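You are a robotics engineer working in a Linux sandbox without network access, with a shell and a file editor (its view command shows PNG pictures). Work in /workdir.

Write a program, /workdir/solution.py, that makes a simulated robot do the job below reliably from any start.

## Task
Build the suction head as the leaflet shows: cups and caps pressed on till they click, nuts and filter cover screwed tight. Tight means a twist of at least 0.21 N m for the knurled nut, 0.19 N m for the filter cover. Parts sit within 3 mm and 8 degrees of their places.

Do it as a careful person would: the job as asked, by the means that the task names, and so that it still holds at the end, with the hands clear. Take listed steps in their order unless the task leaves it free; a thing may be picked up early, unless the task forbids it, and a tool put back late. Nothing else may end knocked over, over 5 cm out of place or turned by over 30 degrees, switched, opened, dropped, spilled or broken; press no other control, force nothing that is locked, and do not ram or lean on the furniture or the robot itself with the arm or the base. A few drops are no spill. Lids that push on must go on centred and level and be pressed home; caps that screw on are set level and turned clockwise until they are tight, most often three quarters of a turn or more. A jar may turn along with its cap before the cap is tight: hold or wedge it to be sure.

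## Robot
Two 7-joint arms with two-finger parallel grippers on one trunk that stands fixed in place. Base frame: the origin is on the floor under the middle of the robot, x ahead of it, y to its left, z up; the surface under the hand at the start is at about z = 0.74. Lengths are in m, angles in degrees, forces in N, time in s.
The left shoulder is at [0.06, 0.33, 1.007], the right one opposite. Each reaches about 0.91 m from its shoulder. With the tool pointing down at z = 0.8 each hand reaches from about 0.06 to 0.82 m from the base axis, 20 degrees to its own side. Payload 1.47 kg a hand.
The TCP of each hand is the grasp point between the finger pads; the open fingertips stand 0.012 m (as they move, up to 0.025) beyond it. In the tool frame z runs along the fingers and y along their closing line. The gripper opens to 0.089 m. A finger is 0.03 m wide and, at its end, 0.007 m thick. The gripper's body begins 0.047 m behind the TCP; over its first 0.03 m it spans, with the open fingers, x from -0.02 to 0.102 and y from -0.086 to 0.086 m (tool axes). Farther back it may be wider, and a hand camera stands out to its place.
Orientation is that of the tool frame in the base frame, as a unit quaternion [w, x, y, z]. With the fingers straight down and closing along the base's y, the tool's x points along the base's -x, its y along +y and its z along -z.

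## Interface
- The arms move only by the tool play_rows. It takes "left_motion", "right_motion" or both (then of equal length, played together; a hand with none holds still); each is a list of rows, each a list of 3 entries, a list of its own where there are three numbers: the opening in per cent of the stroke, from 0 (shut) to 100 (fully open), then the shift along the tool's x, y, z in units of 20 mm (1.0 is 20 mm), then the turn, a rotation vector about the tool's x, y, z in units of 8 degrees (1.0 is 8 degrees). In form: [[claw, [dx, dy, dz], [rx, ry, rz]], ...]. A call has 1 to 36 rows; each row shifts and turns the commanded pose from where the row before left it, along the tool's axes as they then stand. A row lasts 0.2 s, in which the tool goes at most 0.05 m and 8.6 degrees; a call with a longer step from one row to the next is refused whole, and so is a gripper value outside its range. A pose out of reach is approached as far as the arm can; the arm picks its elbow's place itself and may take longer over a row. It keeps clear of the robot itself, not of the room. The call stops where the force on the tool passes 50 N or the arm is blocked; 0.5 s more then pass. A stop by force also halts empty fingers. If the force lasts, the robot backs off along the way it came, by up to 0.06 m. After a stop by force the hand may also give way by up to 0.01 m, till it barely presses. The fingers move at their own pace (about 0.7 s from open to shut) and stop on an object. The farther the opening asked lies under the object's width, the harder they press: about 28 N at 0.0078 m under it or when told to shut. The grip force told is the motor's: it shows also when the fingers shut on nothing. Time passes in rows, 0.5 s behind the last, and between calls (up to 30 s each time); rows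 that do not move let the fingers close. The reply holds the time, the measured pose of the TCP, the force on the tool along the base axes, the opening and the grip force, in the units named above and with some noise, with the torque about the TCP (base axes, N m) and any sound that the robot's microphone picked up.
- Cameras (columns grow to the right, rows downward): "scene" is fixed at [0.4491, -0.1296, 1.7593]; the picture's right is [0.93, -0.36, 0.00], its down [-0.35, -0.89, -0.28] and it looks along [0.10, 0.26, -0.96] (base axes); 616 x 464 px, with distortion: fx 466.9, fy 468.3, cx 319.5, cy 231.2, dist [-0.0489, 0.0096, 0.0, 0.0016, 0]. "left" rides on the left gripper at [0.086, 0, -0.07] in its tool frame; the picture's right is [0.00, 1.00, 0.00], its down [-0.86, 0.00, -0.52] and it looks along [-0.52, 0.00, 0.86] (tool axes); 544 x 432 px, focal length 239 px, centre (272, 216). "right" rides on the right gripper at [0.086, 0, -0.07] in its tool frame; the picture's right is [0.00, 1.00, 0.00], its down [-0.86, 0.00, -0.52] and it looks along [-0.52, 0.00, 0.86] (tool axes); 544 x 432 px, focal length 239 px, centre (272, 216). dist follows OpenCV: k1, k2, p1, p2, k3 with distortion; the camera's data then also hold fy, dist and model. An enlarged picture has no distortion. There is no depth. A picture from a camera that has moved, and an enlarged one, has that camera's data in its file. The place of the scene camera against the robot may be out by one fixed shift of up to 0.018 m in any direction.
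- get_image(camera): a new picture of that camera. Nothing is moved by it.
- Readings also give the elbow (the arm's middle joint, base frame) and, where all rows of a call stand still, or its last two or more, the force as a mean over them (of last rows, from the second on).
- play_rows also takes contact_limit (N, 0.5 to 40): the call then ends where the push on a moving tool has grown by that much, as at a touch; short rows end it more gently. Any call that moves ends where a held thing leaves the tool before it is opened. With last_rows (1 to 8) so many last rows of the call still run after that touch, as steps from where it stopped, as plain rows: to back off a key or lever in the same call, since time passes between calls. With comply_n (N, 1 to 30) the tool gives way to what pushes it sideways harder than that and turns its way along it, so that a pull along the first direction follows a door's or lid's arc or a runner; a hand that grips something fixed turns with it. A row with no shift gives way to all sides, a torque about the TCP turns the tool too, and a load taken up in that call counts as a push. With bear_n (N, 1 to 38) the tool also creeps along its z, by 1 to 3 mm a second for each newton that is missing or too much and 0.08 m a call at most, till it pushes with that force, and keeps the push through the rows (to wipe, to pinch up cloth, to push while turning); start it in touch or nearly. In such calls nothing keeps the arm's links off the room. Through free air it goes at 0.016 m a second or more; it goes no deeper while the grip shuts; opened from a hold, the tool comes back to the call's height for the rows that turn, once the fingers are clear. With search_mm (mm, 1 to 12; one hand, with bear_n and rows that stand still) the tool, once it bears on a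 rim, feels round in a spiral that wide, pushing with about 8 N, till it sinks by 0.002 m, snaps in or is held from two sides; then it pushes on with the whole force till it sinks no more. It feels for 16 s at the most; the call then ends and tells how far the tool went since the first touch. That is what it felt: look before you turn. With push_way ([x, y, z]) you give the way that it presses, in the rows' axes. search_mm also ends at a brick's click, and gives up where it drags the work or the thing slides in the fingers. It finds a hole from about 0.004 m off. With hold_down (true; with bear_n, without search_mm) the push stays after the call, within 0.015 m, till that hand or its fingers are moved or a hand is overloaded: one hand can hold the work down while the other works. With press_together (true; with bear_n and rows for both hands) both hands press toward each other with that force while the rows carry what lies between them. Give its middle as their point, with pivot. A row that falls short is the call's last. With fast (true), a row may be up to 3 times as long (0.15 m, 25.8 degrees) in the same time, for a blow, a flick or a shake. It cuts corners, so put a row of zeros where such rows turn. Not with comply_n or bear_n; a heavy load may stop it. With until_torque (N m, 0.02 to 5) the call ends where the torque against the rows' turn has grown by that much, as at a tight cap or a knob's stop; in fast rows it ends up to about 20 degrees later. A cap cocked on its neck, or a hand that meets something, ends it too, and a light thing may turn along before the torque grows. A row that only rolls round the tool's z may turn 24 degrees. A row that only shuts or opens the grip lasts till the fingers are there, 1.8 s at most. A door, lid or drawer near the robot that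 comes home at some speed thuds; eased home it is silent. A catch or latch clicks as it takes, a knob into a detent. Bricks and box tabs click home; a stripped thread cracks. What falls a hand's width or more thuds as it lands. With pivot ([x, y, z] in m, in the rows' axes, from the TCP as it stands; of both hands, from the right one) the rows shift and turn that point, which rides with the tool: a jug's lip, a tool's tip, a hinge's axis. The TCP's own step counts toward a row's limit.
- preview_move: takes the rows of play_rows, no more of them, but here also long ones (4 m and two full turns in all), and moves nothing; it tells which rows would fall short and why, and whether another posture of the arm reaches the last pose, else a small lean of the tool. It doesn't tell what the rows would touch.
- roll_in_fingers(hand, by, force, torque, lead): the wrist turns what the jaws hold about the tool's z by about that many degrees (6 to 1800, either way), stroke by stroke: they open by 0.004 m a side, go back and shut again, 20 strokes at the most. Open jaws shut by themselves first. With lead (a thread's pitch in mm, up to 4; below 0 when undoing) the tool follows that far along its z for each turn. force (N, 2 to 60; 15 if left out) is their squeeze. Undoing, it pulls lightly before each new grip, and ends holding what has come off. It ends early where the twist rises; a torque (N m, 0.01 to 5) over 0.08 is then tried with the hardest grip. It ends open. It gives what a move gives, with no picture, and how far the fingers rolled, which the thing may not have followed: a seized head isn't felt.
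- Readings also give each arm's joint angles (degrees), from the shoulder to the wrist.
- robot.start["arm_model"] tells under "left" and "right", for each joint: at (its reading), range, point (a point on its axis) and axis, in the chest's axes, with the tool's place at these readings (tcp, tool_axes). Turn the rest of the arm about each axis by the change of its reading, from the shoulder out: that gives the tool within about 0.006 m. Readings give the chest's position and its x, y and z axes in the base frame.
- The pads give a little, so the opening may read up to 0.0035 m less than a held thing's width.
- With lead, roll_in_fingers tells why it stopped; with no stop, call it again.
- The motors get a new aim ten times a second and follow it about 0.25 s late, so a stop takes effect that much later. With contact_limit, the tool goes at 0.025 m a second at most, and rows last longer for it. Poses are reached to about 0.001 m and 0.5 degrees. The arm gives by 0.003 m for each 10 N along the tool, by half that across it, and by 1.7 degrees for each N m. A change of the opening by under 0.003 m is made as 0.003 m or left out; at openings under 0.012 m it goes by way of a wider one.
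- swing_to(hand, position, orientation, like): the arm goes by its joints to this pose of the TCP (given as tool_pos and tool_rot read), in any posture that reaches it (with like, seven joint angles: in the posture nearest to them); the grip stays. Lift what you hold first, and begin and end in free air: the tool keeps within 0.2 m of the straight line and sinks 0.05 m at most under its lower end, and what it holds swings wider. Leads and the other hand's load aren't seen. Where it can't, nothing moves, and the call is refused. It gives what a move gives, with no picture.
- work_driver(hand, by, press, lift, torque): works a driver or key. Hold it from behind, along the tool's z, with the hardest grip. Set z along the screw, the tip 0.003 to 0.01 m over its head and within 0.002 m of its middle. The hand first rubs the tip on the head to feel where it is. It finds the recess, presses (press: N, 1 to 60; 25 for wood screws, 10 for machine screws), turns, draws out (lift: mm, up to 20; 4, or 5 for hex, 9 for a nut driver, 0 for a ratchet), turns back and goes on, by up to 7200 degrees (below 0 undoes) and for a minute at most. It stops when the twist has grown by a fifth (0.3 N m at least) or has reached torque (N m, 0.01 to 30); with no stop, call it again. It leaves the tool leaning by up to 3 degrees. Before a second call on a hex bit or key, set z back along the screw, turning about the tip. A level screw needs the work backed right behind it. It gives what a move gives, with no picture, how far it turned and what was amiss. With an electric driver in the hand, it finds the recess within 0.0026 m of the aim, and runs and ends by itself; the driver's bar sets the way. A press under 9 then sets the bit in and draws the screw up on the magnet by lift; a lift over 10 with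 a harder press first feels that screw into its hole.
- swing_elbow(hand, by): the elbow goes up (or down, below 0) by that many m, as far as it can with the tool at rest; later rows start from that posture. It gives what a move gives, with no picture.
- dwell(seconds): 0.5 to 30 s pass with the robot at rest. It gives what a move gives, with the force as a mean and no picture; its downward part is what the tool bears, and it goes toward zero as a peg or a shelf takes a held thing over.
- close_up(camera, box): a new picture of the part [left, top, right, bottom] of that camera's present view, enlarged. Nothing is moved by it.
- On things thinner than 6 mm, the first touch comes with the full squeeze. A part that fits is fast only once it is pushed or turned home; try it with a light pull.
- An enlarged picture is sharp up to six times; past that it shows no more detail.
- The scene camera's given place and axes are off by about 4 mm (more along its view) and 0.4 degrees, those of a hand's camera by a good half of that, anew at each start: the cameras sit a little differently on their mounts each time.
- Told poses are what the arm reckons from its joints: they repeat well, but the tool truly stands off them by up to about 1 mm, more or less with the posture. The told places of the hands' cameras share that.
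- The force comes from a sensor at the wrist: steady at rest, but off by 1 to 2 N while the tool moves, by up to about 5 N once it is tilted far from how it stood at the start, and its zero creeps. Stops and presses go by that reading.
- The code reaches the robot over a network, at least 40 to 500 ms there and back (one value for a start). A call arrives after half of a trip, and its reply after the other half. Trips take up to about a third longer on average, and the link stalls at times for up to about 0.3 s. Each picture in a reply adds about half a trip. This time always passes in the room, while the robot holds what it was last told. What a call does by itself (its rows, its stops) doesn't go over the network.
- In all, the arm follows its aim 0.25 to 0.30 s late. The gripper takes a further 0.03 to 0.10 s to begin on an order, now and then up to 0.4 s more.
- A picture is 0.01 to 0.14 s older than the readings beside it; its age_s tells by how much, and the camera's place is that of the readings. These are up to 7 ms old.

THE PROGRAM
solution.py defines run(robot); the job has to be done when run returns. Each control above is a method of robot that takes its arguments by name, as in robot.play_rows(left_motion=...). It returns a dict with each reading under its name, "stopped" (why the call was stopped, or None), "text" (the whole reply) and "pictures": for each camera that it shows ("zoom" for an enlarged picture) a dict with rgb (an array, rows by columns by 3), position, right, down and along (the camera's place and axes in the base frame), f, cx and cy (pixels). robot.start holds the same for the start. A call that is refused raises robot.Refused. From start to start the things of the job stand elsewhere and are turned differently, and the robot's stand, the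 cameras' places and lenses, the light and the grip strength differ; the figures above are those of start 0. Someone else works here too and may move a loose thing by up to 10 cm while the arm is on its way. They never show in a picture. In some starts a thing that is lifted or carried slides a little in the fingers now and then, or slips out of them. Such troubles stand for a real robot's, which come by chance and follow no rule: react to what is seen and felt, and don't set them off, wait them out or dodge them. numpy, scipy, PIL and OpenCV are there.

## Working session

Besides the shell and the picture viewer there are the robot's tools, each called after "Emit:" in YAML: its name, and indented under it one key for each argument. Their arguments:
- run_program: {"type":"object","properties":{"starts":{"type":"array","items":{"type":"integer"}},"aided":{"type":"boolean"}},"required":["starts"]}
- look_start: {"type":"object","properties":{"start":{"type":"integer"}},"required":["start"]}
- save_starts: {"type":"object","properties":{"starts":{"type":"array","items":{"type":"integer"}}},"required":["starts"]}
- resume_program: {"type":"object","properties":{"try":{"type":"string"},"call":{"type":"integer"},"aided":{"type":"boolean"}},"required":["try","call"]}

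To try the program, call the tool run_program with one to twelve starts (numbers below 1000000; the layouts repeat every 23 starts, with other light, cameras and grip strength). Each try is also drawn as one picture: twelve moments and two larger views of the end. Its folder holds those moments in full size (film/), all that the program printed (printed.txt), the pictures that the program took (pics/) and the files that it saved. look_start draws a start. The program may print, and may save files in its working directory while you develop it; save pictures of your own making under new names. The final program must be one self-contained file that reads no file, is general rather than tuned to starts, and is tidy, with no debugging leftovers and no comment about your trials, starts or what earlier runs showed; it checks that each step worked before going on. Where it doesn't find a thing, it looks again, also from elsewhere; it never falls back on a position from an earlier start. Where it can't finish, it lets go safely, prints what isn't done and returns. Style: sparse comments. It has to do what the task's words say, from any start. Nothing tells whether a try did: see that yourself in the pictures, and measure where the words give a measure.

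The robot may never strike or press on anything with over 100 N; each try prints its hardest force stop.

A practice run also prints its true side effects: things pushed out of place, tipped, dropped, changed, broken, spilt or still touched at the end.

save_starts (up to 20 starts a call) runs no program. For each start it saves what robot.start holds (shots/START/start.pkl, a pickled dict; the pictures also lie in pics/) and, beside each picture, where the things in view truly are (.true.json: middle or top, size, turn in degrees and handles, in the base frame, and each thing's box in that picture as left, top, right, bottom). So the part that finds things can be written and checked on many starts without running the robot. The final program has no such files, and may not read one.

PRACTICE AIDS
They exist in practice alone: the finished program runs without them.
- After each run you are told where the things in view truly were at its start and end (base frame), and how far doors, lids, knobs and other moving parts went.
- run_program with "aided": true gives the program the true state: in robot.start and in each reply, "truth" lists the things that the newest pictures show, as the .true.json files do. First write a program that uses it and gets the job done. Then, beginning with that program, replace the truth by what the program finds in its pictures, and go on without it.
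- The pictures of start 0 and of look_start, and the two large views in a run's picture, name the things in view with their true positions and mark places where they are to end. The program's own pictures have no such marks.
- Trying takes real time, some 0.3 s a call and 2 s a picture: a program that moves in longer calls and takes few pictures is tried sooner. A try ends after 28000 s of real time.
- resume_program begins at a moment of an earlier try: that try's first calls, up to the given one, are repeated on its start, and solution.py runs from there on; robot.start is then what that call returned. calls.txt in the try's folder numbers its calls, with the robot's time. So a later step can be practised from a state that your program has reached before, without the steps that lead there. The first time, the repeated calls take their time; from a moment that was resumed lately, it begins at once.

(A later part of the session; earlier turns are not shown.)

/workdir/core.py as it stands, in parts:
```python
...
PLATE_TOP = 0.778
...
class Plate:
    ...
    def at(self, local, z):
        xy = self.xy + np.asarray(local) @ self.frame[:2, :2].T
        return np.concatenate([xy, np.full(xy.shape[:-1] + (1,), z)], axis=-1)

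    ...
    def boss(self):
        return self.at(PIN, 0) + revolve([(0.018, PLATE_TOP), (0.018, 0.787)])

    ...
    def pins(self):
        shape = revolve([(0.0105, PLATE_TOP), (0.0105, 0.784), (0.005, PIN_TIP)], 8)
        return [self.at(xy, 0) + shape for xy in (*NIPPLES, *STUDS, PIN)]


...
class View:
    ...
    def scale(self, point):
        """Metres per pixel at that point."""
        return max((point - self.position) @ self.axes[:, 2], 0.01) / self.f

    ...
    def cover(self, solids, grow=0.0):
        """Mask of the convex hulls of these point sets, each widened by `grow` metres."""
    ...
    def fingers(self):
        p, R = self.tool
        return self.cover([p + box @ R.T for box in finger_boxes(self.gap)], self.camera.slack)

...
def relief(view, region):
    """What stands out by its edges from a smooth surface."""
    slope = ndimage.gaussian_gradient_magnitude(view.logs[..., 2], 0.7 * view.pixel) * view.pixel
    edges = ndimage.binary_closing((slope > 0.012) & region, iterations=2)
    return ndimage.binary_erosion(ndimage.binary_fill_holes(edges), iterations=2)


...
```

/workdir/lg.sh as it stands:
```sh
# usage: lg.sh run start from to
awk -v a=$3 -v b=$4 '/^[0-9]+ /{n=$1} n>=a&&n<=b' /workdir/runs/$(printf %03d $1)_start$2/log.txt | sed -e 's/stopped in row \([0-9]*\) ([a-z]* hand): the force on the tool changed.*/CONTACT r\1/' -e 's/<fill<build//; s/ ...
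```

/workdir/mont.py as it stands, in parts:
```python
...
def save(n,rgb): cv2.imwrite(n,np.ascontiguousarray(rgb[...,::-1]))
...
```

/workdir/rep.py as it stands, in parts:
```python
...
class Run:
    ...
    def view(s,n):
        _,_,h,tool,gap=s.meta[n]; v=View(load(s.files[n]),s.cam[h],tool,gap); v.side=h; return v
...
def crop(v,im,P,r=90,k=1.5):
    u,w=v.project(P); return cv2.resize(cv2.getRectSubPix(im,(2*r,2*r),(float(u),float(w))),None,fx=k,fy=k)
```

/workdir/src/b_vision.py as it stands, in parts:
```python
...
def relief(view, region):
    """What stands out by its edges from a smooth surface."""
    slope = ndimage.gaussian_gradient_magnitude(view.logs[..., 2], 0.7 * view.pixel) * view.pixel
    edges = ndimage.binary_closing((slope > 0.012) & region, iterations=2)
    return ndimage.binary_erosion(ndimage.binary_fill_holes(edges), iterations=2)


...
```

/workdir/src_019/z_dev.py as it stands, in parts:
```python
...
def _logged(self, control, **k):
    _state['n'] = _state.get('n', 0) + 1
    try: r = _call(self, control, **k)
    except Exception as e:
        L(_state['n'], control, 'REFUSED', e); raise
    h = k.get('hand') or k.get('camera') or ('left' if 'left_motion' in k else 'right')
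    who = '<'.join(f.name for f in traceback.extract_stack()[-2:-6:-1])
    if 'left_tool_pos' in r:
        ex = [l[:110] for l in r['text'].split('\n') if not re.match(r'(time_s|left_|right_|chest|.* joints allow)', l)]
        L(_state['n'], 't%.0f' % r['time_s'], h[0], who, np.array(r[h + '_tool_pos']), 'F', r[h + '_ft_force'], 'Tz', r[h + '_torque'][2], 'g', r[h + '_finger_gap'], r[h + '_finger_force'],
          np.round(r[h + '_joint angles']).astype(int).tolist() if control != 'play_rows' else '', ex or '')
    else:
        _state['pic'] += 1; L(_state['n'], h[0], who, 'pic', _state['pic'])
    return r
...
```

```bash
cd /workdir && sh lg.sh 20 127 160 190 200 | grep -v "look<.*F \["; echo; sh lg.sh 20 131 188 215 200 | grep -v "look<.*F \["; echo; sh lg.sh 20 139 104 150 200 | grep -v "look<.*F \["
```

```text
160 t546 r _call3<move<go [0.4263 0.1063 0.7957] F [-0.5, -0.2, 0.3] Tz -0.02 g 0.0167 28.2 
161 t550 r _call3<move<feel [0.4265 0.1066 0.7718] F [-0.4, -0.1, 0.9] Tz -0.01 g 0.0167 27.7 ['CONTACT r16
162 t551 r _call3<move<feel [0.4264 0.1064 0.7717] F [-0.5, -0.3, 0.9] Tz -0.01 g 0.0167 27.9 ['CONTACT r4
163 t553 r _call3<grip<let_go [0.4264 0.1065 0.7716] F [-0.4, 0.0, 0.3] Tz 0.0 g 0.0293 0.1 
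164 t554 r _call3<move<lift [0.4254 0.1064 0.8311] F [-0.4, 0.0, 0.1] Tz 0.0 g 0.0293 0.2 
 plan ('left', 'cap [0.4255 0.1253 0.7535] up1.0 d10.0', array([0.4255, 0.1253, 0.775 ]), 'toolz', array([ 0., 0., -1.]), 'cost 0.3') True 0.1s
165 t558 r _call3<swing<_dswing<swing_over [ 0.2999 -0.6001 1.0203] F [-0.1, -0.3, 0.1] Tz 0.02 g 0.0293 0.1 [-49, -23, 0, 130, 0, 72, -48] 
166 t559 l _call3<grip<approach [0.2996 0.5999 1.0199] F [0.2, -0.6, -0.3] Tz 0.01 g 0.0887 0.1 
167 t562 l _call3<swing<_dswing<swing_over [0.4254 0.1253 0.8347] F [0.3, -0.4, -0.1] Tz 0.0 g 0.0887 0.0 [18, 3, 11, 138, -1, 39, 30] 
169 l _call3<look<approach pic 30
 seen in 30 cap [0.4253 0.1251 0.7535] up1.0 d0.2 missing []
 plan ('left', 'cap [0.4253 0.1251 0.7535] up1.0 d0.2', array([0.4253, 0.1251, 0.775 ]), 'toolz', array([ 0., 0., -1.]), 'cost -0.5') True 0.1s
170 t566 l _call3<move<go [0.425 0.125 0.8099] F [0.1, -0.6, -0.4] Tz 0.0 g 0.0289 0.1 
171 t567 l _call3<grip<take [0.425 0.125 0.81 ] F [0.1, -0.6, -0.3] Tz -0.01 g 0.0289 0.0 
172 t569 l _call3<move<feel [0.4254 0.1251 0.7743] F [0.0, -0.5, -0.4] Tz 0.01 g 0.0289 0.0 
173 t571 l _call3<grip<take [0.4253 0.1251 0.7744] F [0.1, -0.5, -0.5] Tz 0.0 g 0.0 22.4 
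174 t572 l _call3<grip<take [0.4253 0.1251 0.7743] F [0.1, -0.5, -0.5] Tz 0.0 g 0.0289 0.1 
175 t573 l _call3<move<lift [0.4249 0.1247 0.8353] F [0.1, -0.7, -0.2] Tz -0.01 g 0.0289 0.1 
## Setback: the fingers did not close on the blanking cap.
176 t575 l _call3<grip<recover [0.4251 0.1246 0.8351] F [0.2, -0.7, -0.4] Tz -0.01 g 0.0887 0.0 
177 t576 l _call3<move<lift [0.425 0.1247 0.9196] F [0.1, -0.5, -0.7] Tz 0.0 g 0.0887 0.2 
179 l _call3<look<recover pic 31
 seen in 31 cover [0.4899 0.0116 0.7665] up1.0 d0.4; cap [0.5022 0.1866 0.7535] up1.0 d0.5; cap [ 0.4914 -0.1135 0.7485] up0.0 d0.7 missing []
 plan ('left', 'cap [0.5022 0.1866 0.7535] up1.0 d0.5', array([0.5022, 0.1866, 0.775 ]), 'toolz', array([ 0., 0., -1.]), 'cost 0.0') True 0.1s
180 t580 l _call3<swing<_dswing<swing_over [0.5025 0.1872 0.8349] F [0.2, -0.7, 0.0] Tz 0.0 g 0.0887 0.1 [17, 10, 1, 128, 0, 42, 18] 
182 l _call3<look<approach pic 32
 seen in 32 cap [0.5016 0.1859 0.7535] up1.0 d0.2 missing []
 plan ('left', 'cap [0.5016 0.1859 0.7535] up1.0 d0.2', array([0.5016, 0.1859, 0.775 ]), 'toolz', array([ 0., 0., -1.]), 'cost -0.5') True 0.1s
183 t583 l _call3<move<go [0.5014 0.1859 0.8098] F [0.0, -0.8, -0.4] Tz 0.0 g 0.0293 0.0 
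184 t584 l _call3<grip<take [0.5012 0.1862 0.8098] F [0.2, -0.4, -0.4] Tz 0.0 g 0.0293 0.0 
185 t587 l _call3<move<feel [0.5016 0.1859 0.7745] F [0.1, -0.6, -0.3] Tz 0.0 g 0.0293 0.1 
186 t588 l _call3<grip<take [0.5016 0.1859 0.7747] F [0.3, -0.6, -0.5] Tz 0.0 g 0.0167 27.6 
187 t590 l _call3<move<lift [0.5015 0.1861 0.8349] F [0.0, -0.5, -0.4] Tz -0.01 g 0.0167 27.5 
188 t591 l _call3<move<go [0.5013 0.186 0.8546] F [0.3, -1.1, -0.1] Tz 0.0 g 0.0167 27.7 
189 t593 l _call3<swing<_dswing<swing_over [0.6299 0.1239 0.8627] F [-0.1, -0.7, -0.7] Tz 0.0 g 0.0167 27.7 [18, 32, 2, 91, -1, 57, 20] 

188 t545 r _call3<move<push_home [0.6299 0.0255 0.8184] F [-0.2, 1.8, 0.2] Tz 0.03 g 0.0168 27.9 
189 t546 r _call3<grip<let_go [0.6301 0.0249 0.8185] F [-0.1, -0.1, -0.6] Tz 0.01 g 0.0271 0.0 
190 t548 r _call3<move<lift [0.6298 0.0247 0.8782] F [-0.3, 0.1, -0.3] Tz 0.01 g 0.0271 0.1 
192 r _call3<look<is_on<fit pic 33
 share blanking cap 1.00
## Fitted: blanking cap.
 plan ('left', 'cap [0.6573 0.2494 0.7485] up0.0 d0.9', array([0.6573, 0.2494, 0.7668]), 'toolz', array([ 0., 0., -1.]), 'cost 0.4') False 1.2s
193 t554 r _call3<swing<_dswing<swing_over [ 0.2992 -0.6004 1.0206] F [-0.1, -0.1, -0.3] Tz 0.01 g 0.0271 0.1 [-49, -23, 0, 130, 0, 72, -48] 
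194 t556 l _call3<grip<approach [0.2995 0.6001 1.0202] F [0.4, 0.5, 0.4] Tz 0.01 g 0.0888 0.0 
195 t559 l _call3<swing<_dswing<swing_over [0.6574 0.2488 0.8271] F [0.4, 0.1, 0.5] Tz 0.02 g 0.0888 0.1 [7, 34, 1, 94, -1, 52, 66] 
197 l _call3<look<approach pic 34
 seen in 34 cap [0.6574 0.2488 0.7485] up0.0 d0.4 missing []
 plan ('left', 'cap [0.6574 0.2488 0.7485] up0.0 d0.4', array([0.6574, 0.2488, 0.7668]), 'toolz', array([ 0., 0., -1.]), 'cost -0.5') False 1.7s
198 t564 l _call3<move<go [0.6573 0.2492 0.7916] F [0.1, 0.1, 0.5] Tz 0.03 g 0.0264 0.2 
199 t565 l _call3<grip<take [0.6574 0.2492 0.7917] F [0.0, 0.2, 0.5] Tz 0.02 g 0.0264 0.1 
200 t567 l _call3<move<feel [0.6571 0.249 0.7662] F [0.2, 0.2, 0.7] Tz 0.02 g 0.0264 0.0 
201 t568 l _call3<grip<take [0.6571 0.249 0.7663] F [0.1, 0.3, 0.6] Tz 0.01 g 0.0 20.1 
202 t570 l _call3<grip<take [0.6571 0.249 0.7663] F [0.1, 0.3, 0.7] Tz 0.02 g 0.0259 0.1 
203 t571 l _call3<move<lift [0.6576 0.2489 0.8265] F [-0.2, 0.0, 0.7] Tz 0.01 g 0.0259 0.0 
## Setback: the fingers did not close on the blanking cap.
204 t572 l _call3<grip<recover [0.6572 0.2489 0.8265] F [0.1, 0.1, 0.6] Tz 0.01 g 0.0888 0.1 
205 t574 l _call3<move<lift [0.6573 0.2487 0.9195] F [-0.2, -0.4, 0.0] Tz 0.02 g 0.0888 0.1 
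207 l _call3<look<recover pic 35
 seen in 35 cap [0.6988 0.294 0.7485] up0.0 d0.7; ring [0.4818 0.2461 0.746 ] up1.0 d0.3; ring [0.7038 0.1263 0.746 ] up1.0 d0.2; ring [0.7696 0.0904 0.746 ] up1.0 d0.8; cup [0.431 0.0258 0.757 ] up1.
 plan ('left', 'cap [0.6988 0.294 0.7485] up0.0 d0.7', array([0.6988, 0.294 , 0.7668]), 'toolz', array([ 0., 0., -1.]), 'cost 0.0') False 1.0s
208 t578 l _call3<swing<_dswing<swing_over [0.6987 0.2934 0.8264] F [0.1, -0.3, 0.9] Tz 0.0 g 0.0888 0.0 [3, 42, 0, 81, 0, 58, 55] 
210 l _call3<look<approach pic 36
 seen in 36 cap [0.6982 0.2943 0.7485] up0.0 d0.2 missing []
 plan ('left', 'cap [0.6982 0.2943 0.7485] up0.0 d0.2', array([0.6982, 0.2943, 0.7668]), 'toolz', array([ 0., 0., -1.]), 'cost -0.5') False 1.1s
211 t582 l _call3<move<go [0.6982 0.294 0.7918] F [0.2, 0.1, 0.6] Tz 0.02 g 0.0257 0.0 
212 t583 l _call3<grip<take [0.6982 0.294 0.7919] F [0.2, 0.0, 0.6] Tz 0.02 g 0.0257 0.1 
213 t585 l _call3<move<feel [0.6981 0.2941 0.7661] F [0.5, 0.3, 0.6] Tz 0.02 g 0.0257 0.0 
214 t586 l _call3<grip<take [0.6983 0.294 0.7665] F [0.3, 0.1, 0.4] Tz 0.01 g 0.0163 27.9 
215 t588 l _call3<move<lift [0.698 0.294 0.8264] F [0.1, 0.0, 0.6] Tz 0.02 g 0.0163 27.2 

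104 l _call3<look<approach pic 25
 seen in 25 nut [0.8184 0.1251 0.7485] up1.0 d0.2; ring [0.7408 0.2167 0.746 ] up1.0 d0.8 missing []
 plan ('left', 'nut [0.8184 0.1251 0.7485] up1.0 d0.2', array([0.815 , 0.126 , 0.7726]), 'toolz', array([ 0.33, -0.09, -0.94]), 'cost 1.5') False 0.3s
105 t336 l _call3<move<go [0.8147 0.1257 0.7966] F [0.5, 0.7, 0.0] Tz -0.03 g 0.0371 0.1 
106 t337 l _call3<grip<take [0.8148 0.1257 0.7969] F [0.3, 0.8, 0.0] Tz -0.02 g 0.0371 0.0 
107 t340 l _call3<move<feel [0.8153 0.1263 0.7724] F [0.3, 0.8, 0.2] Tz -0.02 g 0.0371 0.1 
108 t341 l _call3<grip<take [0.8153 0.1263 0.7723] F [0.4, 0.7, 0.2] Tz -0.02 g 0.0281 27.4 
109 t343 l _call3<move<lift [0.815 0.1261 0.832 ] F [0.2, 0.8, -0.3] Tz -0.02 g 0.0281 27.6 
110 t344 l _call3<move<go [0.815 0.1263 0.8515] F [0.1, 0.4, -0.1] Tz -0.02 g 0.0281 27.6 
111 t346 l _call3<swing<_dswing<swing_over [0.7816 0.1132 0.8519] F [-0.7, 3.4, -4.4] Tz -0.03 g 0.0 20.6 [17, 52, 0, 66, -4, 44, 6] ['heard: thud', 'stopped (left hand): the held thing left the tool;
## Setback: the knurled nut slipped out of the fingers.
112 t348 l _call3<grip<recover [0.7814 0.1015 0.8594] F [0.4, 0.7, 0.1] Tz -0.03 g 0.0889 0.0 
113 t349 l _call3<move<lift [0.7814 0.1023 0.9205] F [0.4, 0.7, 0.1] Tz -0.02 g 0.0889 0.1 
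115 l _call3<look<recover pic 26
 seen in 26 cup [ 0.758 -0.0437 0.757 ] up1.0 d0.5; cover [ 0.8489 -0.1052 0.7665] up1.0 d0.6; ring [0.741 0.2165 0.746 ] up1.0 d0.6; nut [0.7991 0.1042 0.7485] up1.0 d0.6; ring [0.7329 0.0395 0.746 ]
 plan ('left', 'nut [0.7991 0.1042 0.7485] up1.0 d0.6', array([0.7956, 0.1051, 0.7726]), 'toolz', array([ 0.33, -0.09, -0.94]), 'cost 2.0') False 0.3s
116 t354 l _call3<swing<_dswing<swing_over [0.7955 0.1051 0.8339] F [1.1, 1.5, 0.6] Tz -0.07 g 0.0889 0.1 [16, 56, 1, 60, -3, 43, 4] 
118 l _call3<look<approach pic 27
 seen in 27 nut [0.7987 0.1039 0.7485] up1.0 d0.3 missing []
 plan ('left', 'nut [0.7987 0.1039 0.7485] up1.0 d0.3', array([0.7953, 0.1048, 0.7726]), 'toolz', array([ 0.33, -0.09, -0.94]), 'cost 1.5') False 0.3s
119 t357 l _call3<move<go [0.7955 0.1046 0.7978] F [0.3, 1.0, 0.4] Tz -0.05 g 0.0364 0.0 
120 t358 l _call3<grip<take [0.7953 0.1049 0.7972] F [0.5, 0.8, -0.2] Tz -0.03 g 0.0364 0.1 
121 t361 l _call3<move<feel [0.7954 0.1049 0.7718] F [0.4, 0.9, 0.0] Tz -0.04 g 0.0364 0.0 
122 t362 l _call3<grip<take [0.7954 0.1048 0.7719] F [0.4, 0.7, 0.0] Tz -0.03 g 0.0 22.2 
123 t364 l _call3<grip<take [0.7954 0.1048 0.7719] F [0.4, 0.9, 0.1] Tz -0.03 g 0.0367 0.0 
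124 t365 l _call3<move<lift [0.7951 0.1049 0.8317] F [0.5, 0.8, 0.0] Tz -0.04 g 0.0367 0.1 
## Setback: the fingers did not close on the knurled nut.
125 t367 l _call3<grip<recover [0.7952 0.105 0.8317] F [0.4, 0.9, -0.1] Tz -0.04 g 0.0889 0.1 
126 t369 l _call3<move<lift [0.7952 0.1048 0.9204] F [0.2, 1.0, -0.4] Tz -0.04 g 0.0889 0.1 
128 l _call3<look<recover pic 28
 seen in 28 cup [ 0.7583 -0.0439 0.757 ] up1.0 d0.6; ring [0.7414 0.2162 0.746 ] up1.0 d0.6; cover [ 0.8494 -0.1055 0.7665] up1.0 d0.6; nut [0.8415 0.169 0.7485] up1.0 d0.6; ring [0.733 0.0394 0.746 ]
 plan ('left', 'nut [0.8415 0.169 0.7485] up1.0 d0.6', array([0.8381, 0.1699, 0.7726]), 'toolz', array([ 0.33, -0.09, -0.94]), 'cost 2.7') False 0.2s
129 t374 l _call3<swing<_dswing<swing_over [0.8378 0.1691 0.8342] F [0.4, 1.3, -0.3] Tz -0.07 g 0.0889 0.1 [10, 66, 2, 42, -1, 51, -3] 
131 l _call3<look<approach pic 29
 seen in 29 nut [0.841 0.1687 0.7485] up1.0 d0.3 missing []
 plan ('left', 'nut [0.841 0.1687 0.7485] up1.0 d0.3', array([0.8376, 0.1696, 0.7726]), 'toolz', array([ 0.33, -0.09, -0.94]), 'cost 2.1') False 0.2s
132 t378 l _call3<move<go [0.8377 0.1703 0.7968] F [0.6, 1.1, 0.1] Tz -0.05 g 0.0364 0.1 
133 t380 l _call3<grip<take [0.8377 0.1701 0.797 ] F [0.6, 0.7, 0.0] Tz -0.04 g 0.0364 0.0 
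134 t382 l _call3<move<feel [0.8381 0.1699 0.772 ] F [0.5, 0.6, 0.0] Tz -0.02 g 0.0364 0.0 
135 t383 l _call3<grip<take [0.8382 0.1699 0.7721] F [0.6, 0.6, 0.0] Tz -0.02 g 0.0281 28.5 
136 t385 l _call3<move<lift [0.8372 0.1697 0.8319] F [0.6, 0.8, 0.0] Tz -0.03 g 0.0281 27.7 
137 t389 l _call3<swing<_dswing<swing_over [0.5218 0.326 0.8322] F [0.6, 0.9, 0.0] Tz -0.05 g 0.0 23.1 [0, 3, 1, 146, 22, 13, -34] ['stopped (left hand): the held thing left the tool; the commanded po
## Setback: the knurled nut slipped out of the fingers.
138 t390 l _call3<grip<recover [0.5218 0.3259 0.8323] F [0.6, 1.0, -0.1] Tz -0.05 g 0.0889 0.1 
139 t392 l _call3<move<lift [0.5215 0.3261 0.9206] F [0.7, 0.9, 0.0] Tz -0.05 g 0.0889 0.1 
141 l _call3<look<recover pic 30
 seen in 30 ring [0.6306 0.3648 0.746 ] up1.0 d0.5; ring [0.4879 0.1555 0.746 ] up1.0 d0.2; cup [0.5553 0.1606 0.757 ] up1.0 d0.5; nut [0.5235 0.3251 0.7485] up1.0 d0.6; cap [0.7109 0.2928 0.7485] up0
 plan ('left', 'nut [0.5235 0.3251 0.7485] up1.0 d0.6', array([0.5235, 0.3251, 0.769 ]), 'toolz', array([ 0., 0., -1.]), 'cost 0.0') True 0.1s
142 t396 l _call3<swing<_dswing<swing_over [0.5239 0.3252 0.8281] F [0.2, 0.8, 0.0] Tz 0.02 g 0.0889 0.1 [-1, 11, 2, 129, 0, 40, -14] 
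144 l _call3<look<approach pic 31
 seen in 31 nut [0.5242 0.3246 0.7485] up1.0 d0.2 missing []
 plan ('left', 'nut [0.5242 0.3246 0.7485] up1.0 d0.2', array([0.5242, 0.3246, 0.769 ]), 'toolz', array([ 0., 0., -1.]), 'cost -0.5') True 0.0s
145 t399 l _call3<move<go [0.5244 0.324 0.7933] F [0.4, 1.0, -0.1] Tz 0.01 g 0.0396 0.0 
146 t400 l _call3<grip<take [0.5243 0.324 0.7935] F [0.4, 0.9, -0.1] Tz -0.01 g 0.0396 0.0 
147 t402 l _call3<move<feel [0.5246 0.3248 0.7688] F [0.5, 0.9, 0.3] Tz 0.02 g 0.0396 0.0 
148 t404 l _call3<grip<take [0.5243 0.3248 0.7686] F [0.3, 0.8, -0.1] Tz 0.01 g 0.0281 28.3 
149 t405 l _call3<move<lift [0.524 0.3251 0.8286] F [0.4, 0.9, -0.4] Tz 0.02 g 0.0281 27.8 
150 t408 l _call3<swing<_dswing<swing_over [0.6162 0.1951 0.8673] F [0.5, 0.9, -0.3] Tz 0.02 g 0.0281 28.3 [13, 25, 0, 100, 0, 55, 14] 
```

```bash
cd /workdir && cat rep.py; ls runs/020_start137/pics | head -5; ls runs/020_start137/pics | wc -l
```

```text
from mont import *
exec(open('/workdir/src/a_head.py').read()+open('/workdir/src/b_vision.py').read())
np.set_printoptions(precision=4,suppress=True,linewidth=170)
KN={k.name:k for k in KINDS}
class Run:
    def __init__(s,run,st):
        s.d=f'/workdir/runs/{run:03d}_start{st}'; s.R=pickle.load(open(s.d+'/rec.pkl','rb')); s.files=sorted(glob.glob(s.d+'/pics/*.png'),key=lambda f:(int(f.split('/')[-1].split('_')[0]),f))
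        s.cam={}; s.plate={}
        for h,(m,w,p) in s.R['cams'].items():
            c=Camera(); c.mount=m; c.wood=w; c.slack=.0015; s.cam[h]=c; s.plate[h]=Plate(*p)
        s.meta={r[1]:r for r in s.R['rec'] if r[0]=='view'}; s.leaflet=Leaflet(s.R['leaflet'])
        s.notes=[r for r in s.R['rec'] if r[0]!='view']
    def view(s,n):
        _,_,h,tool,gap=s.meta[n]; v=View(load(s.files[n]),s.cam[h],tool,gap); v.side=h; return v
def draw(v,parts,im=None,col=(255,0,255)):
    im=v.picture['rgb'].copy() if im is None else im
    for p in parts:
        cv2.polylines(im,[cv2.convexHull(np.rint(v.project(p.points())*16).astype(np.int32))],True,col,1,cv2.LINE_AA,4)
    return im
def crop(v,im,P,r=90,k=1.5):
    u,w=v.project(P); return cv2.resize(cv2.getRectSubPix(im,(2*r,2*r),(float(u),float(w))),None,fx=k,fy=k)
000_left.json
000_left.png
000_right.json
000_right.png
000_scene.json
192
```

```bash
cd /workdir && cat > t_rel.py <<'E'
from rep import *
import sys
R=Run(int(sys.argv[1]),int(sys.argv[2])); ims=[]
for n in map(int,sys.argv[3:]):
    v=R.view(n); P=R.plate[v.side]
    im=v.picture['rgb'].copy()
    face=v.cover([P.face(0.002)]); pins=v.cover(P.pins(),0.0015)
    bare=face&~pins&~v.fingers()&~v.cover([P.boss()],0.0015)
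    m=relief(v,bare)
    o=im.copy(); o[m]=(o[m]*0.5+np.array([255,0,255])*0.5).astype(np.uint8)
    c=P.at((0,0),PLATE_TOP); r=int(min(0.09/v.scale(c),200))
    ims.append(np.vstack([crop(v,im,c,r,200/r)[:400,:400],crop(v,o,c,r,200/r)[:400,:400]]))
Image.fromarray(np.hstack(ims)).save('view/rel.png')
E
python t_rel.py 20 137 52 55 62 65
```

```text
Traceback (most recent call last):
  File "/workdir/t_rel.py", line 13, in <module>
    Image.fromarray(np.hstack(ims)).save('view/rel.png')
    ^^^^^
NameError: name 'Image' is not defined. Did you mean: 'ndimage'?
```

View /workdir/view/rel.png

```text
The path /workdir/view/rel.png does not exist. Please provide a valid path.
```

```bash
cd /workdir && cat mont.py; sed -i 's/^import sys/import sys\nfrom PIL import Image/' t_rel.py && python t_rel.py 20 137 52 55 62 65
```

```text
import pickle,sys,numpy as np,cv2
def mont(ims,cols,scale=1):
    h=max(i.shape[0] for i in ims);w=max(i.shape[1] for i in ims)
    rows=(len(ims)+cols-1)//cols
    M=np.zeros((rows*h,cols*w,3),np.uint8)
    for k,i in enumerate(ims):
        M[k//cols*h:k//cols*h+i.shape[0],k%cols*w:k%cols*w+i.shape[1]]=i
    return cv2.resize(M,None,fx=scale,fy=scale,interpolation=cv2.INTER_AREA if scale<1 else cv2.INTER_CUBIC)
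def save(n,rgb): cv2.imwrite(n,np.ascontiguousarray(rgb[...,::-1]))
def start(k): return pickle.load(open(f'/workdir/shots/{k}/start.pkl','rb'))
import json,glob,os
def load(f):
    d=json.load(open(f[:-4]+'.json')); d={k:(np.array(v) if isinstance(v,list) else v) for k,v in d.items()}
    d['rgb']=cv2.imread(f)[...,::-1].copy(); return d
def pics(run): return [load(f) for f in sorted(glob.glob(glob.glob(f'/workdir/runs/{run:03d}_*')[0]+'/pics/*.png'))]
```

View /workdir/view/rel.png

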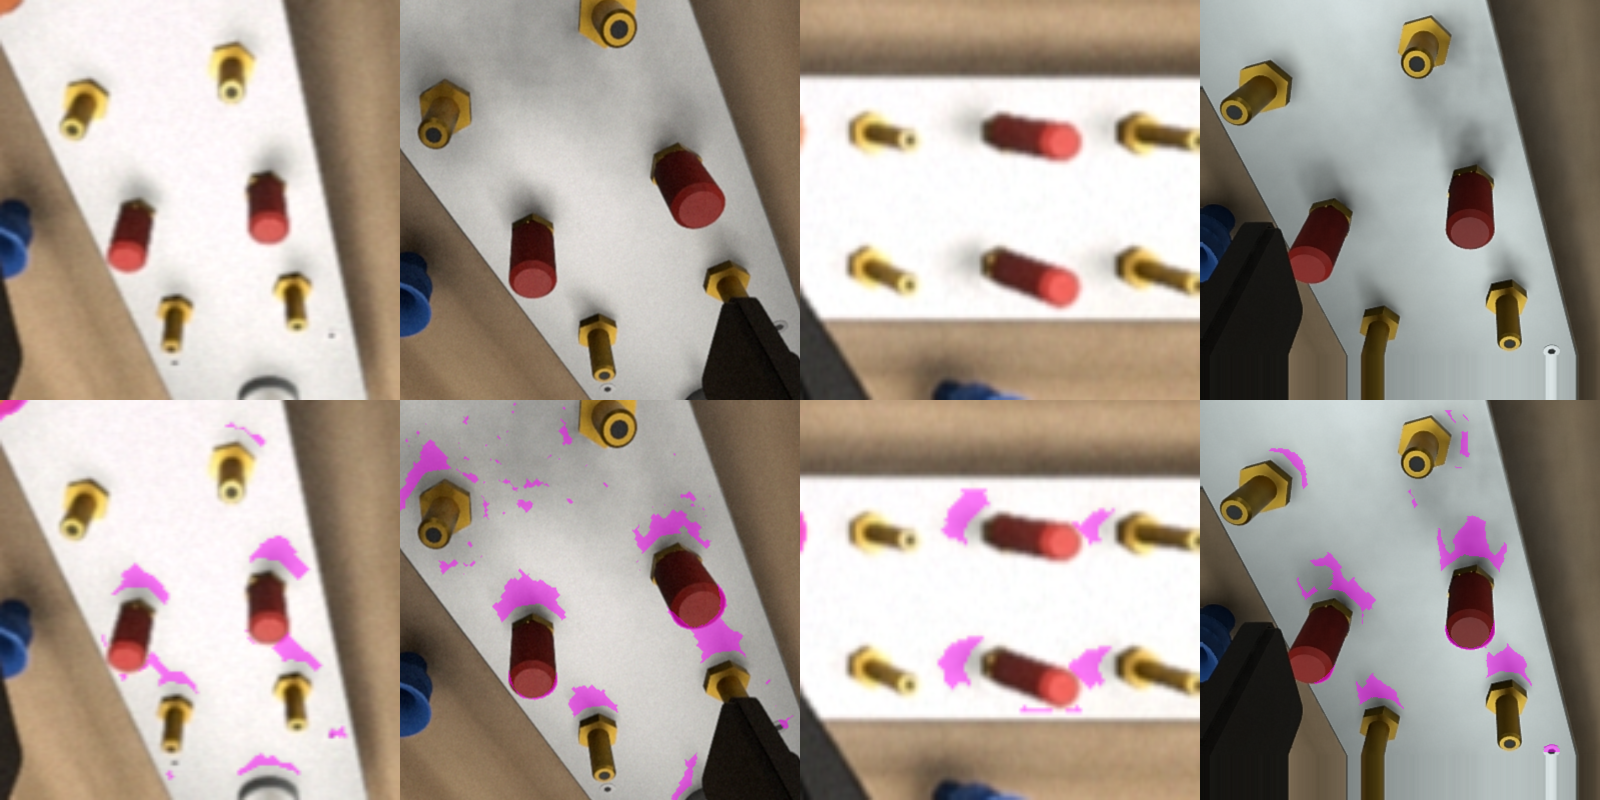

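```bash
cd /workdir && sed -i 's/(slope > 0.012)/(slope > 0.04)/' src/b_vision.py && sed -i "s/traceback.extract_stack()\[-2:-6:-1\])/[f for f in traceback.extract_stack()[-2:-9:-1] if not f.name.startswith('_')][:4])/" src/z_dev.py && sh mk.sh h_drop.py
```

```text
(no output)
```

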